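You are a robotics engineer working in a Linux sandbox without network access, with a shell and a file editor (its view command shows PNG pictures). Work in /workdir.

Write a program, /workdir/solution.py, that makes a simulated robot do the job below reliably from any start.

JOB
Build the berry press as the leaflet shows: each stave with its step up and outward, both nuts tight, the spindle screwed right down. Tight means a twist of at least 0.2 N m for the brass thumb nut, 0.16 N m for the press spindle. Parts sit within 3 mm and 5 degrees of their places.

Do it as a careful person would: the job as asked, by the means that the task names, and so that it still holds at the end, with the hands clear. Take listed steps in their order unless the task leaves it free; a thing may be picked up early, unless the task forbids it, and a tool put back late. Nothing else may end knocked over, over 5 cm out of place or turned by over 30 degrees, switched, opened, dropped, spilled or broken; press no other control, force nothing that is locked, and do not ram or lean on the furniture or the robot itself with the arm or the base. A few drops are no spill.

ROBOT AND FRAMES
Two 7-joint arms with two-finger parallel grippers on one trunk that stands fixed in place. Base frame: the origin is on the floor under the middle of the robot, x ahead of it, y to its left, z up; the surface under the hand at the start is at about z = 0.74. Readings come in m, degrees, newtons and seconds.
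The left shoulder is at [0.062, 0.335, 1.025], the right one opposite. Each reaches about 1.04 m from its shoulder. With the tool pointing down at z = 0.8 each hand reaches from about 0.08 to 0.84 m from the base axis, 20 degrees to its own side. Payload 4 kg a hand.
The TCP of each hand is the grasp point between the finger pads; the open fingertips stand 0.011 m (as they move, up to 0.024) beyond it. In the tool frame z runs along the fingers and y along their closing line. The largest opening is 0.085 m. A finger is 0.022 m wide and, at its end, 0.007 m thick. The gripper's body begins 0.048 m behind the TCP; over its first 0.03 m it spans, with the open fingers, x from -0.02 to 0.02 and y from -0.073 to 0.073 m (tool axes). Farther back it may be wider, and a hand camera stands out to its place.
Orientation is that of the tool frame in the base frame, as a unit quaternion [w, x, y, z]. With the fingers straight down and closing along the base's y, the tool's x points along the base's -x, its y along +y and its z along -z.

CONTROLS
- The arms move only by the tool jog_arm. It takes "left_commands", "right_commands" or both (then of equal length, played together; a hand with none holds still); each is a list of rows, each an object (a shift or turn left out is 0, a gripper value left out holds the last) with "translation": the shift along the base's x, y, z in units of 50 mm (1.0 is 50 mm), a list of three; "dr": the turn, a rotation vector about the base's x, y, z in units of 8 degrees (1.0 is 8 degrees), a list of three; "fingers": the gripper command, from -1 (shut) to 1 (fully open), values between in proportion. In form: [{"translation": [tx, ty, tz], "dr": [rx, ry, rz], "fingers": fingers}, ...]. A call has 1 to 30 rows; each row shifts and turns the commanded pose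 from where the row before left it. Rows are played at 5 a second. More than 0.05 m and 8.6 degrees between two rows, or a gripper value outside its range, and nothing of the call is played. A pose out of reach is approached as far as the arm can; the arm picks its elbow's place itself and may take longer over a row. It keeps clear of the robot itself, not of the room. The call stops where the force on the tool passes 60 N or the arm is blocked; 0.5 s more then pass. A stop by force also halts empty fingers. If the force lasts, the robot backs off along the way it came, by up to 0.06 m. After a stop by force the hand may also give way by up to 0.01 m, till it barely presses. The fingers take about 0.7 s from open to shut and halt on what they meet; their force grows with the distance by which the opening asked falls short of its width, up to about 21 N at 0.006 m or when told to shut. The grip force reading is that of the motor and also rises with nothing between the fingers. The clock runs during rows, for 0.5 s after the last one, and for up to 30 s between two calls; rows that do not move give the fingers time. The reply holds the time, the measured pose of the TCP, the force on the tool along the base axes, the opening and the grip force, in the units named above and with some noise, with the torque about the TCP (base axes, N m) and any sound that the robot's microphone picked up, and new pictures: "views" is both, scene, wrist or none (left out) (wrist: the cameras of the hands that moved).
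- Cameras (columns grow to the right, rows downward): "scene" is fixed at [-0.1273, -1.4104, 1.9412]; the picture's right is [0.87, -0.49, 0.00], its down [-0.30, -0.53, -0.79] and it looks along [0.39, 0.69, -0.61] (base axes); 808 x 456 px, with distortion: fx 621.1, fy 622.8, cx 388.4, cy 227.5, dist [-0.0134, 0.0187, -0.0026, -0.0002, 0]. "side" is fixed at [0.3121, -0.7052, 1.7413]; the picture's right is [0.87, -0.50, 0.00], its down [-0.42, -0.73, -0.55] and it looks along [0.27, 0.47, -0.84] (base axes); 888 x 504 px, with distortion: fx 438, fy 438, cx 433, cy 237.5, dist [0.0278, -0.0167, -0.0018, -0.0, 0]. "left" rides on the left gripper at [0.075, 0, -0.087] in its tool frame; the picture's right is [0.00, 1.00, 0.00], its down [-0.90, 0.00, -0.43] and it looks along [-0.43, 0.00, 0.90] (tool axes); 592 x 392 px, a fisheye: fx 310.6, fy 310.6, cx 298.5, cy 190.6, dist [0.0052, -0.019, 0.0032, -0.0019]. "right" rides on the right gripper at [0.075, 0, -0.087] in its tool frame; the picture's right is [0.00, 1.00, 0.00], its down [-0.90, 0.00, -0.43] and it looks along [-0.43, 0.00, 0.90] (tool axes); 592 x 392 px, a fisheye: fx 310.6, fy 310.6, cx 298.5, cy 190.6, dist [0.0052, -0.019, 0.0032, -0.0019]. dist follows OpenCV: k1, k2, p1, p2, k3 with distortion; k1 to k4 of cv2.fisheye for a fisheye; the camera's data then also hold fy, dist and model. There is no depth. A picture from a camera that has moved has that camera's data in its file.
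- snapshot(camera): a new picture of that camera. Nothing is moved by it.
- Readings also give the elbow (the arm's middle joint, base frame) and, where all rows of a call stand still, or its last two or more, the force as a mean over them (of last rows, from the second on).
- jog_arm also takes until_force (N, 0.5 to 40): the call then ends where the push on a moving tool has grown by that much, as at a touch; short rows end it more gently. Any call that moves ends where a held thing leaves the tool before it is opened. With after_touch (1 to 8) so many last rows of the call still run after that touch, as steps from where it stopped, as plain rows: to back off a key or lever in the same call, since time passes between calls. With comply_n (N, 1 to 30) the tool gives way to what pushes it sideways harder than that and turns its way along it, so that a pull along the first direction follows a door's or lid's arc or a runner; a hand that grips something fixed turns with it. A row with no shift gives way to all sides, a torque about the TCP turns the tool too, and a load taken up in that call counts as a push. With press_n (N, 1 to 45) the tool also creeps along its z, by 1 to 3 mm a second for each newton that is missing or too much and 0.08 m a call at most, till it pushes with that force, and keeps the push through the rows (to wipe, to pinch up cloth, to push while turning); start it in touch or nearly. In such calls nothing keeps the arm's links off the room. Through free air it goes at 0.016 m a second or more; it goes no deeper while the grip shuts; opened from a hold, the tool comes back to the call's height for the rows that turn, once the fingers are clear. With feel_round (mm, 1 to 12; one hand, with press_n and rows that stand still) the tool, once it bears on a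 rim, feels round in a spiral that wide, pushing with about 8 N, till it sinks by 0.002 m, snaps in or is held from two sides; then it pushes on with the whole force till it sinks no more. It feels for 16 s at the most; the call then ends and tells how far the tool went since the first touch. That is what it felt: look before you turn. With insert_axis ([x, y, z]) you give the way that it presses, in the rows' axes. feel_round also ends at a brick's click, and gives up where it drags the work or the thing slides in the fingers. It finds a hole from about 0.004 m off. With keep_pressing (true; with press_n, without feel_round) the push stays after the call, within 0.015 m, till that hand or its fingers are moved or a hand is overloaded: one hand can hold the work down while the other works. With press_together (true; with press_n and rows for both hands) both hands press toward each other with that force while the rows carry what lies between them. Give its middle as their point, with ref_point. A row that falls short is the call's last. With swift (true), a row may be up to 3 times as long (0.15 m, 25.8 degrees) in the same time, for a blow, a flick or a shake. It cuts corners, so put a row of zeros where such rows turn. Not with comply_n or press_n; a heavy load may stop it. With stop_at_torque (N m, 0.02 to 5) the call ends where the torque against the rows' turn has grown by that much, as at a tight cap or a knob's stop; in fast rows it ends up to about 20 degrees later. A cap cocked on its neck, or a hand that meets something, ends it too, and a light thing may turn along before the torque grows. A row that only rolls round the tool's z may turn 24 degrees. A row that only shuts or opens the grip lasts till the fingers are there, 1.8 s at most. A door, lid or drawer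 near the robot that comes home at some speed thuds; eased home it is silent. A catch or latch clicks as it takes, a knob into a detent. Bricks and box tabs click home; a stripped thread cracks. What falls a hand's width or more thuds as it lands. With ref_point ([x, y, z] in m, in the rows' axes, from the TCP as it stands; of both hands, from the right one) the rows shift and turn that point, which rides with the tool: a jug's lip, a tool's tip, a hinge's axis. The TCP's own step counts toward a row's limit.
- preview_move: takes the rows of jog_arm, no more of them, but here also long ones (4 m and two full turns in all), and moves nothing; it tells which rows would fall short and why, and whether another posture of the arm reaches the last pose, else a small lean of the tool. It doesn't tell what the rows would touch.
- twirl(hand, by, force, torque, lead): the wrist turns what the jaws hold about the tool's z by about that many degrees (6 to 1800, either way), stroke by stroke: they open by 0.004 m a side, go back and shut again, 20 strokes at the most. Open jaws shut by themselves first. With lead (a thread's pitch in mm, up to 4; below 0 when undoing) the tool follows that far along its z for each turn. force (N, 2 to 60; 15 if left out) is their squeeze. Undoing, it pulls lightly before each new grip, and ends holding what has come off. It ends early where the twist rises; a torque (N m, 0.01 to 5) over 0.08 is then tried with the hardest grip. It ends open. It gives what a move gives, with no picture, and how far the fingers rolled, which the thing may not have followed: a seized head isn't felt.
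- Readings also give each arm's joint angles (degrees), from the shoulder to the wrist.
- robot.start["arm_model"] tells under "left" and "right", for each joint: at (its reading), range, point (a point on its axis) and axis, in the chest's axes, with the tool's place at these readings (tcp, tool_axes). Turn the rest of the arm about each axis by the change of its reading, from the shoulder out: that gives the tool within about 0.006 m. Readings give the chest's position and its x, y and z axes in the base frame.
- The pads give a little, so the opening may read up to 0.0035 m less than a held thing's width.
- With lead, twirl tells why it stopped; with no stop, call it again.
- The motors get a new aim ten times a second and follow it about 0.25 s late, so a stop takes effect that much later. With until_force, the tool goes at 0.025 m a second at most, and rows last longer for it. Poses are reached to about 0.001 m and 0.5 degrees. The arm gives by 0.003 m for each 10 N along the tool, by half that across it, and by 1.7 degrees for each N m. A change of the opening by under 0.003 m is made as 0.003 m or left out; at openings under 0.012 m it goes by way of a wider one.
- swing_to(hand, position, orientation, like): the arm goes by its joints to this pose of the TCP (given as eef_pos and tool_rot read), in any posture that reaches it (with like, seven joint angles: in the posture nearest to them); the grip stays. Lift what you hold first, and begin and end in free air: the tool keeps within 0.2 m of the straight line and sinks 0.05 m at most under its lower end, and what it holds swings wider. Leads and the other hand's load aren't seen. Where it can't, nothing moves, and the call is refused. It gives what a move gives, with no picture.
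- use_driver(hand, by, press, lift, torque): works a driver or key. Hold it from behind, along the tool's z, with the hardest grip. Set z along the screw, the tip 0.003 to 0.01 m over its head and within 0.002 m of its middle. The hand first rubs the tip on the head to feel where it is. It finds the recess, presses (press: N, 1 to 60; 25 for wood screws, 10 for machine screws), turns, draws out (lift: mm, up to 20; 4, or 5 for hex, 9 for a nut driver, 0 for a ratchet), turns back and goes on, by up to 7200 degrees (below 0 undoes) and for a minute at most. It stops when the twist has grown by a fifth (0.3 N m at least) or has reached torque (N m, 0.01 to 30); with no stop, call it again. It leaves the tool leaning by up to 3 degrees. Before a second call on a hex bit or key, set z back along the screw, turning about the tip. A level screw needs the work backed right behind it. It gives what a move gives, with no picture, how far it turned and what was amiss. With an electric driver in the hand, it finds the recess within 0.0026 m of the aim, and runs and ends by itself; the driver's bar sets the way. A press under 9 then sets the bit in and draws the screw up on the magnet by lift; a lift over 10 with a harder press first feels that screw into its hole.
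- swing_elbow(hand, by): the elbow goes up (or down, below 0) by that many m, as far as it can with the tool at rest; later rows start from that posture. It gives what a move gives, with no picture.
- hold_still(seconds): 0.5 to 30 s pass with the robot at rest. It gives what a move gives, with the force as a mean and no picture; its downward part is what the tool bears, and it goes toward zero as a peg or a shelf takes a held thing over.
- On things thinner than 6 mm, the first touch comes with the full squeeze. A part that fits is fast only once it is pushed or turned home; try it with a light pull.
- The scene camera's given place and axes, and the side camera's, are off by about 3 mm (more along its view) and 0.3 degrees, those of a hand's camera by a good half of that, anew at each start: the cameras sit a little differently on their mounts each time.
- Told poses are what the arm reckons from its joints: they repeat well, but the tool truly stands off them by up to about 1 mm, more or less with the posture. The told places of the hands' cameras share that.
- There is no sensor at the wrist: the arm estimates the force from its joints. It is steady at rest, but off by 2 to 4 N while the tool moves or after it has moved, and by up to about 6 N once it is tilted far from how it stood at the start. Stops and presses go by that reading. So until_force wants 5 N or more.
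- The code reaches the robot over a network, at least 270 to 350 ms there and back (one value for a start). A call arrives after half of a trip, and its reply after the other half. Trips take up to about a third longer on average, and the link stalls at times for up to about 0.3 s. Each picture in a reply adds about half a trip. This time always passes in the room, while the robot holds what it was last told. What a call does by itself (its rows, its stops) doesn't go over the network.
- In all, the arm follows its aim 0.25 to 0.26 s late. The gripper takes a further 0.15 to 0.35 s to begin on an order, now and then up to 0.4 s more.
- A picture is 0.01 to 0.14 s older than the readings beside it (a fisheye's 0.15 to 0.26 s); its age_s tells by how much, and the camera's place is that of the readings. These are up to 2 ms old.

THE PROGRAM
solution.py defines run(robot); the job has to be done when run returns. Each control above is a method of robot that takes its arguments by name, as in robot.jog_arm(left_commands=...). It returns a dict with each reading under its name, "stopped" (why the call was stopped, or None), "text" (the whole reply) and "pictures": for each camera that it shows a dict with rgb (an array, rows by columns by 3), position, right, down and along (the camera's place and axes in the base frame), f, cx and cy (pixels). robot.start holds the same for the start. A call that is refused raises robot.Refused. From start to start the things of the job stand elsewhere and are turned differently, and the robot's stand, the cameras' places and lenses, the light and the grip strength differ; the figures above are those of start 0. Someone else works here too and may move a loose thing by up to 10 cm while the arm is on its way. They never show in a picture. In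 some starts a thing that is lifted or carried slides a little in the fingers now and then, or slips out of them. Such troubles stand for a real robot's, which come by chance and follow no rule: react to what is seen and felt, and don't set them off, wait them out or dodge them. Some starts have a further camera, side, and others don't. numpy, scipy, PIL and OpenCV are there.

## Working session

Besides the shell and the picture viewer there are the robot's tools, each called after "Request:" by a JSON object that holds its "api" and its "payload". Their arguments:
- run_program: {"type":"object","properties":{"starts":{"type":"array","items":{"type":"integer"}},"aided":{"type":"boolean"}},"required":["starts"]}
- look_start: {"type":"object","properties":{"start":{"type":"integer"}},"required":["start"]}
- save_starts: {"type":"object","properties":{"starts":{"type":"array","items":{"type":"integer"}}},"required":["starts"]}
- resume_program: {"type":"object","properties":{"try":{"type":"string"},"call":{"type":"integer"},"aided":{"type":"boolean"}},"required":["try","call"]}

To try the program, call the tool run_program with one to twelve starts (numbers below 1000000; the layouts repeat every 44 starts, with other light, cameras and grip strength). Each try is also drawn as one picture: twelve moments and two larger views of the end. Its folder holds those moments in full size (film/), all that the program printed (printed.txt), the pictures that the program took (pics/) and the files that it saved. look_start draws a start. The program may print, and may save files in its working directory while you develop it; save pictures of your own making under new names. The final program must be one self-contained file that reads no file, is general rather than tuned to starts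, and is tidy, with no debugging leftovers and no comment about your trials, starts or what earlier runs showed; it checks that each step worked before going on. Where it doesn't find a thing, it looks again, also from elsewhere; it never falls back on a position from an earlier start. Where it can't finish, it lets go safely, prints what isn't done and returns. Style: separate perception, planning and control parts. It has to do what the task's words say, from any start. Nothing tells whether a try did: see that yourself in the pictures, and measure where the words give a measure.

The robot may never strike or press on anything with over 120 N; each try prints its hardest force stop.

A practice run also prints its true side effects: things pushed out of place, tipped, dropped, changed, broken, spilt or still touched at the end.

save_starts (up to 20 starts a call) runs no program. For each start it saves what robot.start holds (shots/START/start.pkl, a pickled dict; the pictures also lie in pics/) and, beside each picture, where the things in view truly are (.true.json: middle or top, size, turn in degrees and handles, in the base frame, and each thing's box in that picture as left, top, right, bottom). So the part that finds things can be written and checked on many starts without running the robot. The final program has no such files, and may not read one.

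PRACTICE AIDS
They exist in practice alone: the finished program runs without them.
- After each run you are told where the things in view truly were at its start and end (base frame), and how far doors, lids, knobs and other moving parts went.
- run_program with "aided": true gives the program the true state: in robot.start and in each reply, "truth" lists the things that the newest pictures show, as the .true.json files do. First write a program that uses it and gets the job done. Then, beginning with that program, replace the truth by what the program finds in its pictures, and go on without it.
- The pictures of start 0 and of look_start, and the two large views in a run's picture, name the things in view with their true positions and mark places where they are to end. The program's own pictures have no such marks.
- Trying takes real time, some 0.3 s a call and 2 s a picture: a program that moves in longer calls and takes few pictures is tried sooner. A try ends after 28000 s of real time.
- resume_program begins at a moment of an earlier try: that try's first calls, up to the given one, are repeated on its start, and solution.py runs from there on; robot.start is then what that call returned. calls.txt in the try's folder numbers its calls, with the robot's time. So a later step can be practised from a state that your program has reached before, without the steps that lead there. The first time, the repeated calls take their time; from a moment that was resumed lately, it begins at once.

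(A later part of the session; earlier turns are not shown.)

View /workdir/v/a.png

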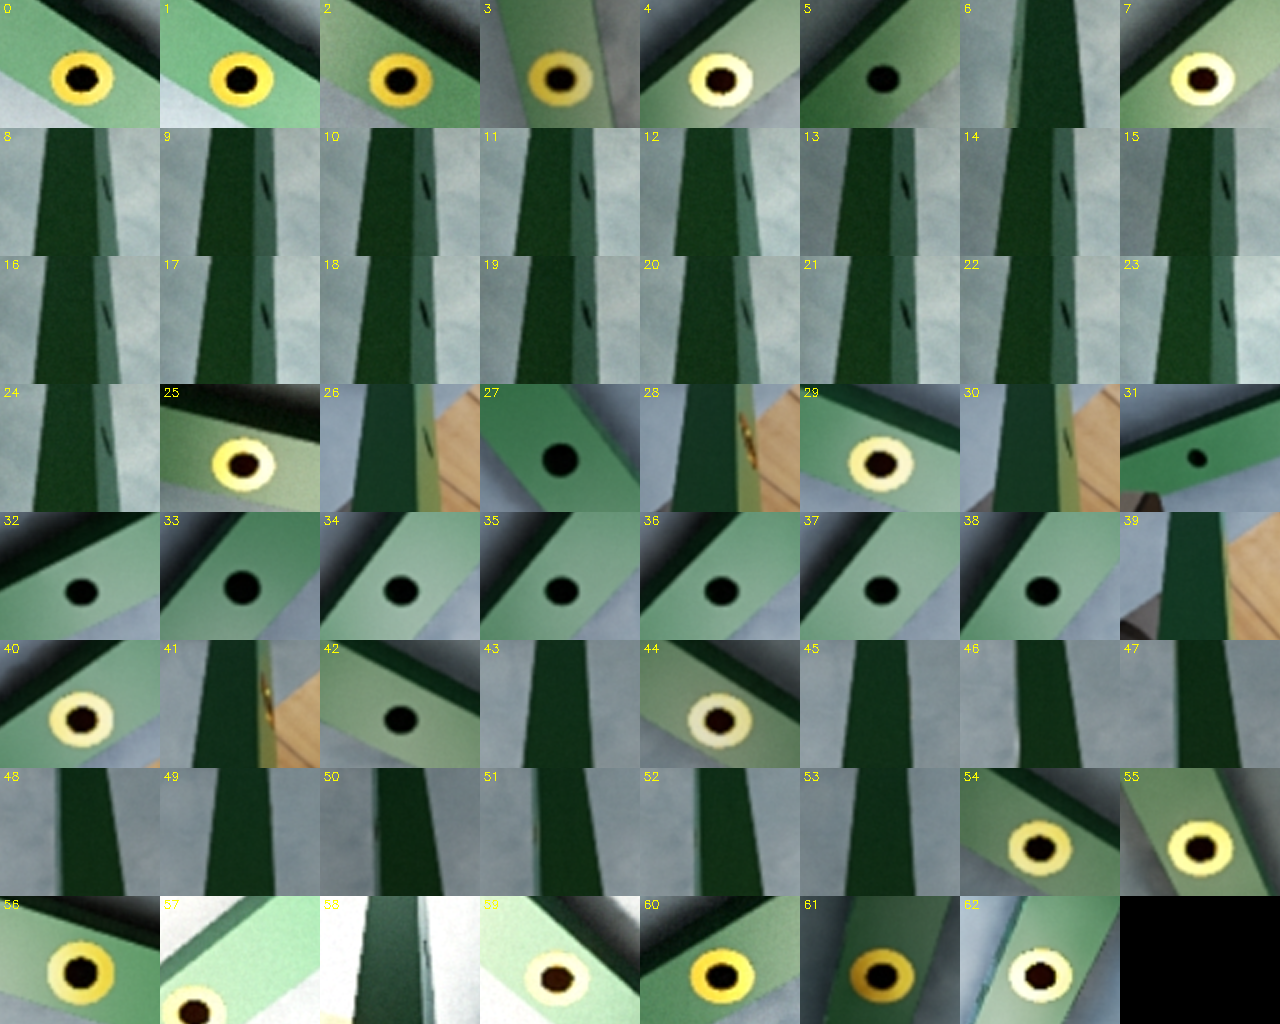

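```bash
cd /workdir; wc -l src/*; ls runs | tail -5
```

```text
   272 src/a_geometry.py
   134 src/b_shapes.py
   291 src/c_vision.py
   511 src/d_scene.py
   523 src/e_planning.py
   188 src/f_control.py
   345 src/g_skills.py
   371 src/h_job.py
  2635 total
066_start53
066_start54
066_start56
066_start58
067_start47
```

```bash
cd /workdir; cat src/d_scene.py
```

```text
CELL = 0.003
CELLS = np.stack(np.meshgrid(np.arange(0.2, 1.1, CELL), np.arange(-0.9, 0.8, CELL), indexing="ij"), axis=-1)
LEVELS = (0.005, 0.011, 0.021, 0.034, 0.06, 0.09, 0.118)
HUE = {"base": "warm", "rack": "warm", "block": "warm", "stamp": "warm", "post": "warm", "stave": "warm",
       "nut": "brass", "beam": "green", "hoop": "green", "pan": "plain", "spindle": "plain", "leaflet": "paper"}
CONTRAST = {kind: {"warm": WARM, "brass": WARM, "green": GREEN}.get(hue) for kind, hue in HUE.items()}
PLAIN_SHAPES = {"base": SHAPES["base"][:1], "pan": [Tube(0.06, (0.015, 0.025))],
                "leaflet": [Box((0, 0.06), (-0.21, 0.21), (0, 0.006))]}
SEARCH_YAWS = {"base": range(0, 180, 4), "rack": range(90, 270, 4), "beam": range(0, 180, 4), "block": range(0, 90, 10),
               "leaflet": range(-40, 41, 3), "spindle": range(0, 360, 10)}
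ON_TABLE = (0.004, 0.004, 0, 0, 0, 4)


def tints(view, blur):
    """Each pixel's warmth, greenness and brightness, judged against the table's own colour."""
    log = np.log(cv2.GaussianBlur(view.rgb, (0, 0), blur) + 6)
    tint = np.dstack([log[..., 0] - log[..., 2], log[..., 1] - (log[..., 0] + log[..., 2]) / 2, log.mean(axis=2)])
    seen = tint[view.free > 0]
    return tint - np.median(seen[seen[:, 0] < np.percentile(seen[:, 0], 25)], axis=0)


def hues(view):
    """How far each pixel is of each hue."""
    warmth, green, _ = np.moveaxis(tints(view, 0.7), -1, 0)
    return {"table": (1 - ramp(warmth, 0.25, 0.35)),
            "paper": np.maximum(ramp(warmth, 0.15, 0.3), ramp(view.rgb.min(axis=2), 215, 240)),
            "warm": ramp(warmth, 0.55, 0.85),
            "brass": ramp(warmth, 0.45, 0.75) * ramp(green, 0.13, 0.25),
            "green": ramp(green, 0.08, 0.22) * (1 - ramp(warmth, 0.4, 0.6)),
            "plain": ramp(warmth, 0.2, 0.35) * (1 - ramp(warmth, 0.8, 1.0))}


@functools.lru_cache(maxsize=None)
def template(kind, yaw):
    """For each level that cuts the thing: which cells lie in it, and which in a band round it."""
    thing = Thing(kind, frame(yaw=yaw) @ REST_POSES[kind][0], PLAIN_SHAPES.get(kind))
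    count = int(np.abs(thing.surface(0.02)[:, :2]).max() / CELL) + 7
    axis = CELL * np.arange(-count, count + 1)
    cuts = {}
    for level in LEVELS:
        points = np.stack(np.meshgrid(axis, axis, [level], indexing="ij"), axis=-1)[:, :, 0]
        inside = (thing.distance(points) < 0.0003).astype(np.uint8)
        if inside.any():
            away = CELL * cv2.distanceTransform(1 - inside, cv2.DIST_L2, 5)
            hidden = (kind == "leaflet") & (points @ heading(yaw) > 0.03)
            cuts[level] = inside.astype(np.float32), ((away > 0.005) & (away < 0.015) & ~hidden).astype(np.float32)
    return cuts


class Survey:
    """Views of the whole table, in which things are found by their hue and bulk."""

    def __init__(self, views):
        self.views = views
        self.hues = [hues(view) for view in views]
        self.pixels = {level: [self._cell_pixels(view, level) for view in views] for level in LEVELS}
        self.table = self._find_table()
        self.open = [self._on_table(view) for view in views]

    @staticmethod
    def _cell_pixels(view, level):
        return view.project(np.dstack([CELLS, np.full(CELLS.shape[:2], TABLE_Z + level)])).astype(np.float32)

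    def _levelled(self, images, level):
        return np.array([cv2.remap(image, pixels, None, cv2.INTER_LINEAR)
                         for image, pixels in zip(images, self.pixels[level])])

    def _find_table(self):
        """The corners of the table's top."""
        seen = self._levelled([view.free for view in self.views], LEVELS[0])
        blue = (seen * self._levelled([hue["table"] for hue in self.hues], LEVELS[0])).sum(axis=0)
        mask = cv2.morphologyEx((blue > 0.7 * seen.sum(axis=0) + 0.1).astype(np.uint8), cv2.MORPH_OPEN, np.ones((9, 9)))
        _, labels, stats, _ = cv2.connectedComponentsWithStats(mask)
        if len(stats) < 2:
            raise Trouble("the table is not seen")
        areas = stats[1:, cv2.CC_STAT_AREA]
        cells = CELLS[np.isin(labels, 1 + np.flatnonzero(areas > 0.15 * areas.max()))]
        return cv2.boxPoints(cv2.minAreaRect(cells.astype(np.float32)))

    def _on_table(self, view):
        """1 where a pixel of the view looks at the table or at something on it."""
        rows, columns = np.indices(view.free.shape)
        places = view.on_level(np.dstack([columns, rows]), TABLE_Z)
        return view.free * (inset(self.table, places) > 0.002).astype(np.float32)

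    def discount(self, thing):
        """Leaves the pixels that show this thing out of further searches."""
        for view, mask in zip(self.views, self.open):
            mask *= 1 - view.silhouette(thing)

    def _evidence(self, hue, level):
        """For each cell: whether the views show the hue there on the whole, and whether all of them do."""
        seen = self._levelled(self.open, level)
        shown = self._levelled([hues[hue] for hues in self.hues], level)
        mean = ((seen * shown).sum(axis=0) + 0.01) / (seen.sum(axis=0) + 0.1)
        return mean, np.minimum(mean, np.where(seen > 0.9, shown, 1).min(axis=0))

    def guesses(self, kind, count=3):
        """The likeliest places of a thing of this kind, each as a score up to 1 and the thing."""
        evidence = functools.lru_cache(maxsize=None)(lambda level: self._evidence(HUE[kind], level))
        best, yaws = np.full(CELLS.shape[:2], -1.0), np.zeros(CELLS.shape[:2])
        for yaw in SEARCH_YAWS.get(kind, (0,)):
            cuts = template(kind, yaw)
            area, band_area = (sum(cut[k].sum() for cut in cuts.values()) for k in (0, 1))
            score = sum(cv2.filter2D(evidence(level)[0], -1, inside / area)
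                        - cv2.filter2D(evidence(level)[1], -1, band / band_area) for level, (inside, band) in cuts.items())
            yaws[score > best] = yaw
            best = np.maximum(best, score)
        found = []
        for _ in range(count):
            cell = np.unravel_index(best.argmax(), best.shape)
            found.append((best[cell], Thing(kind, frame((*CELLS[cell], TABLE_Z), yaws[cell]) @ REST_POSES[kind][0])))
            best[np.linalg.norm(CELLS - CELLS[cell], axis=-1) < 0.025] = -1
        return found

    def share(self, hue, points, others):
        """How much of the hue the views show at each of these points."""
        seen = np.array([view.shows(points, others) for view in self.views])
        shown = np.array([view.sample(hues[hue], view.project(points)) for view, hues in zip(self.views, self.hues)])
        return (seen * shown).sum(axis=0) / (seen.sum(axis=0) + 0.1)

    def fitted(self, thing, others):
        return fit_outline(thing, self.views, ON_TABLE, others, CONTRAST[thing.kind], (4, 3, 2), frame(place_of(thing.pose)))

    def turned_right(self, thing, others):
        """Settles what a thing's bulk leaves open: where the pan's spout and the base's close pins point."""
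        if thing.kind == "pan":
            spout = sum(self.share("plain", apply(thing.pose, ring(r, 0.014, 180)), others) for r in (0.078, 0.085, 0.092))
            return thing.pose @ frame(yaw=2 * np.argmax(sum(np.roll(spout, k) for k in range(-2, 3))))
        if thing.kind == "base":
            pins = [(x, y, BASE_TOP + z) for x, y in PINS for z in (0.004, 0.008)]
            return max(thing.pose, thing.pose @ frame(yaw=180), key=lambda pose: self.share("brass", apply(pose, pins), others).sum())
        return thing.pose

    def confirms(self, thing, others):
        """Whether the thing is still where it is thought to be."""
        fit = self.fitted(thing, others)
        return fit.good(0.35) and gap(fit.pose, thing.pose) < 0.006

    def find(self, kind, others):
        """A thing of this kind that is not among the others, or None."""
        best, best_merit = None, 0.9
        for score, guess in self.guesses(kind):
            if score > 0.3 and score + 1 > best_merit:
                fit = self.fitted(guess, others)
                if fit.count >= 12 and score + fit.support > best_merit:
                    best, best_merit = guess.at(fit.pose), score + fit.support
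        if best is not None and kind in ("base", "pan", "rack"):
            best.pose = self.turned_right(best, others)
            best.pose = self.fitted(filled_rack(best.pose) if kind == "rack" else best, others).pose
        return best


DETAILS = {"base": SHAPES["base"][1:3], "beam": [BUSH], "stamp": [STAMP_CAP]}
IN_HAND = {"stave": (0.0015, 0.0008, 0.001, 1, 2, 0.5), "post": (0.002, 0.001, 0.0005, 1, 3, 0),
           "stamp": (0.002, 0.001, 0.001, 1, 3, 0), "beam": (0.002, 0.001, 0.001, 1, 2, 1),
           "hoop": (0.002, 0.002, 0.002, 5, 5, 3), "pan": (0.003, 0.003, 0.003, 4, 4, 3),
           "nut": (0.002, 0.0005, 0.0005, 0, 0, 0), "spindle": (0.002, 0.001, 0.002, 1.5, 3, 8)}
HEAVY = ("post", "stamp", "beam")
NEAR, FAR = (8, 4, 3, 2), (20, 12, 8, 4, 3, 2)


def locate_nut(nut, views, freedom, others, pivot=None):
    """Fits an upright nut by its top face if that is brighter than all round it, and any other by all its edges."""
    radii = (6, 4, 3, 2)
    face = fit_outline(Thing("nut", nut.pose, NUT_FACES[:1]), views, freedom, others, BRIGHT, radii, pivot)
    if face.good(0.7) and tilt_of(nut.pose) < 20:
        return face
    return fit_outline(with_telltales(nut), views, freedom, others, None, radii, pivot)


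def locate_rack(rack, views):
    """Fits the full rack both ways round; the steps of its staves tell which is right."""
    racks = (filled_rack(rack.pose @ frame(yaw=turn), STAVE_FACES) for turn in (0, 180))
    return max((fit_outline(rack, views, ON_TABLE, (), None, NEAR) for rack in racks), key=lambda fit: fit.support)


def locate(thing, views, others):
    """Fits a thing that rests on something level, first as a whole and then by its finest marks."""
    pivot = frame(place_of(thing.pose))
    if thing.kind == "pan":
        fit = fit_holes(thing, views, ON_TABLE, others, (4, 3, 2), pivot)
        return fit if fit.good(0.7) else fit_holes(search_holes(thing, views[0]), views, ON_TABLE, others)
    fit = fit_outline(thing, views, ON_TABLE, others, CONTRAST[thing.kind], NEAR, pivot)
    if not fit.good(0.6):
        any_edges = fit_outline(thing, views, ON_TABLE, others, None, NEAR, pivot)
        any_edges.support -= 0.1
        fit = max(fit, any_edges, fit_outline(thing, views, ON_TABLE, others, CONTRAST[thing.kind], FAR, pivot),
                  key=lambda fit: fit.support)
    if thing.kind == "nut":
        fine = locate_nut(thing.at(fit.pose), views, (0.002, 0.002, 0, 0, 0, 0), others, pivot)
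        return fine if fine.good() else fit
    if thing.kind in DETAILS:
        details = Thing(thing.kind, fit.pose, DETAILS[thing.kind])
        fine = fit_outline(details, views, (0.001, 0.001, 0, 0, 0, 0.5 * (thing.kind == "base")), others, None, (3, 2))
        return Fit(fine.pose, (fit.support + fine.support) / 2, fit.count) if fine.good() else fit
    return fit


def locate_held(thing, views, others):
    """Fits a part in the hand that took the first of the views."""
    tool, axis = views[0].tool, thing.pose[:3, 2]
    pivot = frame(apply(tool, (0, 0, fingertip(views[0].opening) - 0.008)))
    across = unit(np.cross(tool[:3, 1], axis))
    pivot[:3, :3] = np.stack([across, np.cross(axis, across), axis], axis=1)
    freedom = np.array(IN_HAND[thing.kind])
    if thing.kind == "pan":
        fit = fit_holes(thing, views, freedom, (), (4, 3, 2), pivot)
        drooping = (thing.at(pivot @ turned((angle, 0, 0)) @ inverse(pivot) @ thing.pose) for angle in range(-20, 21, 5))
        return fit if fit.good(0.8) else max((fit_holes(search_holes(pan, views[0]), views, freedom, (), (4, 3, 2), pivot)
                                              for pan in drooping), key=lambda fit: fit.support)
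    if thing.kind == "nut":
        return locate_nut(thing, views, freedom, others, pivot)
    if thing.kind == "beam":
        thing = with_telltales(thing)
    if len(views) > 1:
        others = [*others, Thing("gripper", tool, gripper(tool, views[0].opening).solids[:9])]
    elif thing.kind == "spindle":
        freedom *= (0.1, 0.2, 1, 0.1, 0.05, 0)
    fit = fit_outline(thing, views, freedom, others, None, (6, 4, 3, 2), pivot)
    if fit.good(0.7):
        return fit
    slips = itertools.product(range(-30, 31, 10), (0, 0.005, 0.01, 0.016)) if thing.kind in HEAVY else [(0, 0)]
    guesses = (pivot @ turned((0, swing, 0)) @ inverse(pivot) @ raised(thing.pose, -slide) for swing, slide in slips)
    slid = max((fit_outline(thing.at(guess), views, 2 * freedom, others, None, (10, 6, 4, 3, 2), pivot) for guess in guesses),
               key=lambda fit: fit.count * (fit.support - 0.5))
    return slid if slid.good(max(0.6, fit.support + 0.15), fit.count / 2) else fit


def presence(thing, views, others):
    """How well the views show a part at its place in the press, where it has little play."""
    if thing.kind == "pan":
        return fit_holes(thing, views, (0.002, 0.002, 0, 0, 0, 2), others, (4, 3, 2)).support
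    return np.mean([fit_outline(thing, views, (0.0007, 0.0007, 0.001, 1.5, 1.5, 1.5), others, contrast, (4, 3, 2)).support
                    for contrast in (None, CONTRAST[thing.kind])])


def locate_hanging(thing, views, others, height):
    """Fits a part that may have stuck on its way down, at most this high over its place."""
    return max((fit_outline(thing.at(raised(thing.pose, by)), views, (0.0015, 0.0015, 0.005, 3, 3, 1), others,
                            CONTRAST[thing.kind], (12, 8, 4, 3, 2)) for by in steps(0, height, 0.008)), key=lambda fit: fit.support)


def locate_on_axis(thing, views):
    """Fits the height and turn of a nut or the spindle on its thread."""
    guesses = [thing.at(raised(thing.pose, by)) for by in (0, -0.004, 0.004)]
    if thing.kind == "nut":
        fits = (locate_nut(guess, views, (0.002, 0.002, 0.005, 0, 0, 0), ()) for guess in guesses)
    else:
        fits = (fit_outline(guess, views, (0.0003, 0.0003, 0.005, 0, 0, 6), (), None, (8, 5, 3, 2)) for guess in guesses)
    return max(fits, key=lambda fit: fit.support)


# Warmth, greenness and brightness of each kind: their means and their spreads.
WOOD, PAINT = ((1.15, 0.08, -0.2), (0.22, 0.05, 0.5)), ((0.1, 0.42, -0.4), (0.22, 0.16, 0.6))
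COLOURS = {"stave": ((0.82, 0.1, 0.3), (0.2, 0.035, 0.45)), "post": WOOD, "stamp": WOOD, "hoop": PAINT, "beam": PAINT,
           "nut": ((1.7, 0.38, -0.2), (0.5, 0.15, 0.6)), "spindle": ((0.38, -0.02, -0.3), (0.1, 0.03, 0.9)),
           "pan": ((0.45, 0.0, -0.1), (0.15, 0.04, 0.7))}
# The turns and flips about its middle that a part's bulk leaves open.
ROLLS = {"stave": [(0, 0, 45), (0, 0, 90), (0, 0, 135)], "spindle": [(0, 0, 45), (0, 0, -45)],
         "beam": [(45, 0, 0), (90, 0, 0), (135, 0, 0)],
         "nut": [*ring(40, 0, 6), *ring(75, 0, 9), *ring(110, 0, 9), *ring(145, 0, 6), (180, 0, 0)]}
FLIPS = {"stave": [(180, 0, 0), (0, 180, 0), (0, 0, 180)], "nut": [*ring(20, 0, 5), (180, 0, 0)]}
# The places on another thing into which a part can fall.
SEATS = {("stave", "rack"): RACK_SLOTS, ("stave", "pan"): PAN_SLOTS, ("post", "base"): [ON_BASE @ rod for rod in RODS],
         ("nut", "base"): [rod @ frame((0, 0, THREAD_TOP)) for rod in RODS]}


def expected(view, things, table):
    """For each pixel: how far off the known things or the table are there (0 if neither is), and which it shows."""
    rays = view.rays(np.dstack(np.indices(view.free.shape)[::-1]))
    depth = (TABLE_Z - view.eye[2]) / np.minimum(rays[..., 2], -1e-3)
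    kinds = np.where(inset(table, view.eye + depth[..., None] * rays) > 0.002, "table", "").astype("U8")
    for thing in things:
        area, entry = view.silhouette(thing) > 0, np.full(depth.shape, np.inf)
        entry[area] = thing.entries(view.eye, rays[area]).min(axis=0)
        kinds[entry < depth] = thing.kind
        depth = np.minimum(depth, entry)
    return depth * view.free * ~np.isin(kinds, ("", "leaflet")), kinds


def misfit(colours, mean, spread):
    """The negative logarithm of a normal density, but for a constant."""
    off = np.subtract(colours, mean)
    return (np.sum(off @ np.linalg.inv(spread) * off, axis=-1) + np.linalg.slogdet(spread)[1]) / 2


def votes(view, kind, depth, kinds):
    """For each pixel: up to 1 if it looks like a part of this kind, down to -1 if like what is expected there.
    Glare washes all colours out, so it counts against nothing."""
    tint, mean, spread = tints(view, 0.9), COLOURS[kind][0], np.diag(COLOURS[kind][1]) ** 2
    unlike = np.full(depth.shape, misfit(mean, mean, spread) + 4.5)
    for known in np.unique(kinds[depth > 0]):
        area = (kinds == known) & (depth > 0)
        colours = tint[area]
        if len(colours) > 30:
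            off = np.abs(colours[:, 0] - np.median(colours[:, 0]))
            for _ in range(3):
                usual = colours[off <= np.percentile(off, 75)]
                off = misfit(colours, usual.mean(axis=0), 2 * np.cov(usual.T) + np.diag((0.025, 0.008, 0.05)) ** 2)
            unlike[area] = np.minimum(unlike[area], off)
    return np.maximum(np.tanh((unlike - misfit(tint, mean, spread)) / 2), ramp(view.rgb.max(axis=2), 200, 235) - 1) * (kinds != kind)


@functools.lru_cache(maxsize=None)
def probes(kind):
    """Points in a part, and points in a shell round it."""
    thing = Thing(kind, np.eye(4))
    low, high = thing.surface().min(axis=0), thing.surface().max(axis=0)
    points = np.random.default_rng(0).uniform(low - 0.012, high + 0.012, (20000, 3))
    distance = thing.distance(points)
    return points[distance < 0][:100], points[(distance > 0.004) & (distance < 0.012)][:100]


def resting_poses(thing, others):
    """The poses in which a part would fill much the same room and be in a seat or rest on what is under its middle."""
    middle = middle_of(thing)
    for seat in (other.pose @ seat for other in others for seat in SEATS.get((thing.kind, other.kind), [])):
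        if np.linalg.norm(middle_of(thing.at(seat)) - middle) < 0.009:
            yield from (seat, seat @ frame(yaw=180))
    drops = [other.entries(middle, -UP[None]).min() for other in others]
    for floor, rest in itertools.product({TABLE_Z, max([TABLE_Z, *(middle[2] - np.array(drops))])}, REST_POSES[thing.kind]):
        points, place = thing.at(rest).surface(0.015), (*middle[:2], floor)
        misses = [np.abs(thing.distance(apply(frame(place, yaw), points))).mean() for yaw in range(0, 360, 5)]
        if min(misses) < 0.005:
            yield from (frame(place, 5 * np.argmin(misses) + turn) @ rest for turn in (0, 180))


def locate_free(thing, views, others):
    """Fits a part that may lie in any pose, trying the ways round that its bulk leaves open."""
    marked = with_telltales(thing)
    middle = frame(middle_of(thing.at(np.eye(4))))
    views = sorted(views, key=lambda view: view.shows(thing.surface(), others).mean()
                   / np.linalg.norm(view.eye - middle_of(thing)) ** 2)[-4:]

    def depth(pose):
        return TABLE_Z - thing.at(pose).surface(0.03)[:, 2].min()

    def merit(fit, bonus=0.0):
        return fit.count * (fit.support + bonus - 40 * max(0.0, depth(fit.pose) - 0.002) - 0.4)

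    def best_turn(pose, turns, slides, radii):
        pivots = [pose @ middle @ frame(slide * UP) @ turned(turn) for turn in [(0, 0, 0), *turns] for slide in slides]
        return max((fit_outline(marked.at(pivot @ inverse(middle)), views, (0.005, 0.005, 0.006, 6, 6, 12), others, None, radii, pivot)
                    for pivot in pivots), key=merit)

    rolled = best_turn(thing.pose, ROLLS.get(thing.kind, []), (0,), (10, 6, 4, 3, 2))
    free = best_turn(rolled.pose, FLIPS.get(thing.kind, []), (0, -0.007, 0.007), (6, 4, 3, 2))
    resting = [fit_outline(marked.at(pose), views, ON_TABLE, others, None, NEAR, frame(middle_of(thing.at(pose))))
               for pose in resting_poses(thing.at(free.pose), others)]
    best = max([free, *resting], key=lambda fit: merit(fit, 0.15 * (fit is not free)))
    return Fit(raised(best.pose, max(0.0, depth(best.pose))), best.support, best.count)


class Hunt:
    """A search for a part that may lie anywhere in any pose, by its colour where the known things do not explain it."""

    def __init__(self, views, kind, others, table):
        self.views, self.kind, self.others = views, kind, others
        self.random = np.random.default_rng(len(views))
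        self.maps = []
        for view in views:
            depth, kinds = expected(view, others, table)
            self.maps.append(np.dstack([depth, votes(view, kind, depth, kinds)]).astype(np.float32))

    def evidence(self, points):
        """For each point: the mean and the least vote of the views that see it."""
        total, count, least = -0.5, 1, 1
        for view, image in zip(self.views, self.maps):
            depth, vote = np.moveaxis(view.sample(image, view.project(points)), -1, 0)
            seen = depth > np.linalg.norm(points - view.eye, axis=-1)
            total, count, least = total + seen * vote, count + seen, np.minimum(least, np.where(seen, vote, 1))
        return total / count, np.minimum(least, total / count)

    def scores(self, turns, places):
        inside, outside = (points @ np.swapaxes(turns, 1, 2) + places[:, None] for points in probes(self.kind))
        return self.evidence(inside)[0].mean(axis=1) - np.maximum(self.evidence(outside)[1], 0).mean(axis=1)

    def seeds(self):
        """Points that may lie in the part, and how likely each is."""
        points = []
        for view, image in zip(self.views, self.maps):
            chances = (image[..., 0] > 0) * cv2.erode(np.maximum(image[..., 1], 0), np.ones((2, 2))).astype(float) + 1e-9
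            rows, columns = np.unravel_index(self.random.choice(chances.size, 8000, p=chances.ravel() / chances.sum()), chances.shape)
            reach = image[rows, columns, 0] - 0.2 * self.random.random(len(rows)) ** 3
            points.append(view.eye + reach[:, None] * view.rays(np.stack([columns, rows], axis=1)))
        points = np.vstack(points)
        points = points[np.argsort(-self.evidence(points)[0])[:15000]]
        return points, self.evidence(points[:, None] + 0.003 * np.vstack([np.eye(3), -np.eye(3)]))[0].mean(axis=1)

    def guess(self, seeds):
        """Scatters poses over the seeds and breeds the best of them. Gives a score up to 1 and the thing."""
        inside = probes(self.kind)[0]
        middle, turns = inside.mean(axis=0), Rotation.random(1500, self.random)
        places = self.random.choice(seeds, 1500) - turns.apply(self.random.choice(inside, 1500))
        for spread in (1, 1, 1, 0.7, 0.7, 0.5, 0.35, 0.2, 0):
            scores = self.scores(turns.as_matrix(), places)
            best = np.argsort(-scores)[:20].repeat(20)
            noise = spread * self.random.normal(size=(400, 6)) * (np.arange(400) % 20 > 0)[:, None]
            middles = places[best] + turns[best].apply(middle) + 0.007 * noise[:, :3]
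            turns = Rotation.from_rotvec(0.2 * noise[:, 3:]) * turns[best]
            places = middles - turns.apply(middle)
        return scores.max(), Thing(self.kind, frame(places[0]) @ turned(turns[0].as_rotvec(degrees=True)))

    def guesses(self, count=4):
        points, chances = self.seeds()
        for _ in range(count):
            away = np.linalg.norm(points - points[chances.argmax()], axis=1)
            score, thing = self.guess(points[(away < 0.05) & (chances > chances.max() - 0.3)])
            chances[(thing.distance(points) < 0.012) | (away < 0.02)] = -1
            yield score, thing

    def turned_right(self, thing):
        """Settles what a part's bulk leaves open. The beam's top is where the bush breaks its colour,
        the top of a part with like ends is up or toward the robot, and the pan's spout is looked for."""
        middle = frame(middle_of(thing.at(np.eye(4))))
        ways = [thing.pose, thing.pose @ middle @ turned((180, 0, 0)) @ inverse(middle)]
        if thing.kind == "beam":
            bush = ring(0.009, BEAM_HEIGHT, 12)
            thing = thing.at(min(ways, key=lambda pose: self.evidence(apply(pose, bush))[0].mean() + 0.25 * pose[2, 2]))
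        if thing.kind in ("pan", "post", "hoop"):
            thing = thing.at(max(ways, key=lambda pose: pose[:3, 2] @ (-0.3, 0, 1)))
        if thing.kind == "pan":
            spout = sum(self.evidence(apply(thing.pose, ring(r, 0.014, 180)))[0] for r in (0.078, 0.085, 0.092))
            thing = thing.at(thing.pose @ frame(yaw=2 * np.argmax(sum(np.roll(spout, k) for k in range(-2, 3)))))
        return thing

    def find(self):
        """The part, or None."""
        best, best_merit = None, 0.6
        for score, guess in sorted(self.guesses(), key=lambda pair: -pair[0]):
            if score + 0.9 > best_merit:
                fit = locate_free(self.turned_right(guess), self.views, self.others)
                merit = fit.support + self.scores(fit.pose[None, :3, :3], fit.pose[None, :3, 3])[0]
                if fit.count >= 12 and merit > best_merit:
                    best, best_merit = self.turned_right(guess.at(fit.pose)), merit
        return best


STAVES = [f"stave {k}" for k in range(1, 11)]
POSTS, NUTS = ["post 1", "post 2"], ["nut 1", "nut 2"]
LOOSE = ["pan", "beam", "hoop", "stamp", "block", *POSTS, *STAVES, "spindle", *NUTS]


def kind_of(name):
    return name.split()[0]


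class Scene:
    """What is known of the table and of the things on it, by name. Held things are not in it.

    `fitted` names the parts that have been checked in their places in the press,
    `handled` the part that was last in hand.
    """

    def __init__(self):
        self.things, self.fitted, self.handled, self.table = {}, set(), None, None

    def __getitem__(self, name):
        if name not in self.things:
            raise Trouble(f"the {name} has not been found")
        return self.things[name]

    def others(self, *names):
        return [thing for name, thing in self.things.items() if name not in names]

    def obstacles(self, *names):
        return np.vstack([np.zeros((0, 3)), *(thing.surface() for thing in self.others(*names))])

    def riders(self, name):
        """The parts that move when this thing does."""
        if name == "rack" and name in self.things:
            return [stave for stave in STAVES if stave in self.things
                    and self[name].distance(place_of(self[stave].pose)) < 0]
        kinds = {"base": SHAPES, "pan": ("stave", "hoop", "stamp")}.get(name, ())
        return [part for part in self.fitted if kind_of(part) in kinds]

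    def put(self, name, pose):
        motion = pose @ inverse(self[name].pose)
        for moved in (name, *self.riders(name)):
            self[moved].pose = motion @ self[moved].pose

    def _confirmed(self, name, survey):
        return name in self.things and survey.confirms(self[name], self.others(name))

    def update(self, survey):
        """Checks all things against a survey and searches the table for those that are not where they were.
        The part that was last in hand may have fallen anywhere, so it is left for a closer search."""
        self.table = survey.table
        for name in ("base", "leaflet", "rack"):
            found = None if self._confirmed(name, survey) else survey.find(name, self.others(name, *self.riders(name)))
            if found is not None and name in self.things:
                turn = 0 if abs(wrap(yaw_of(found.pose) - yaw_of(self[name].pose))) < 90 else 180
                self.put(name, found.pose @ frame(yaw=turn))
            elif found is not None:
                self.things[name] = found
                if name == "rack":
                    self.things.update(zip(STAVES, (Thing("stave", found.pose @ slot) for slot in RACK_SLOTS)))
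            if name in self.things:
                survey.discount(self[name])
        lost = [name for name in LOOSE if name not in self.fitted and (name == self.handled or not self._confirmed(name, survey))]
        self.things = {name: thing for name, thing in self.things.items() if name not in lost}
        for thing in self.others("base", "leaflet", "rack"):
            survey.discount(thing)
        for name in lost:
            found = None if name != "pan" and name in (self.handled, *STAVES) else survey.find(kind_of(name), self.others())
            if found is not None:
                self.things[name] = found
                survey.discount(found)
```

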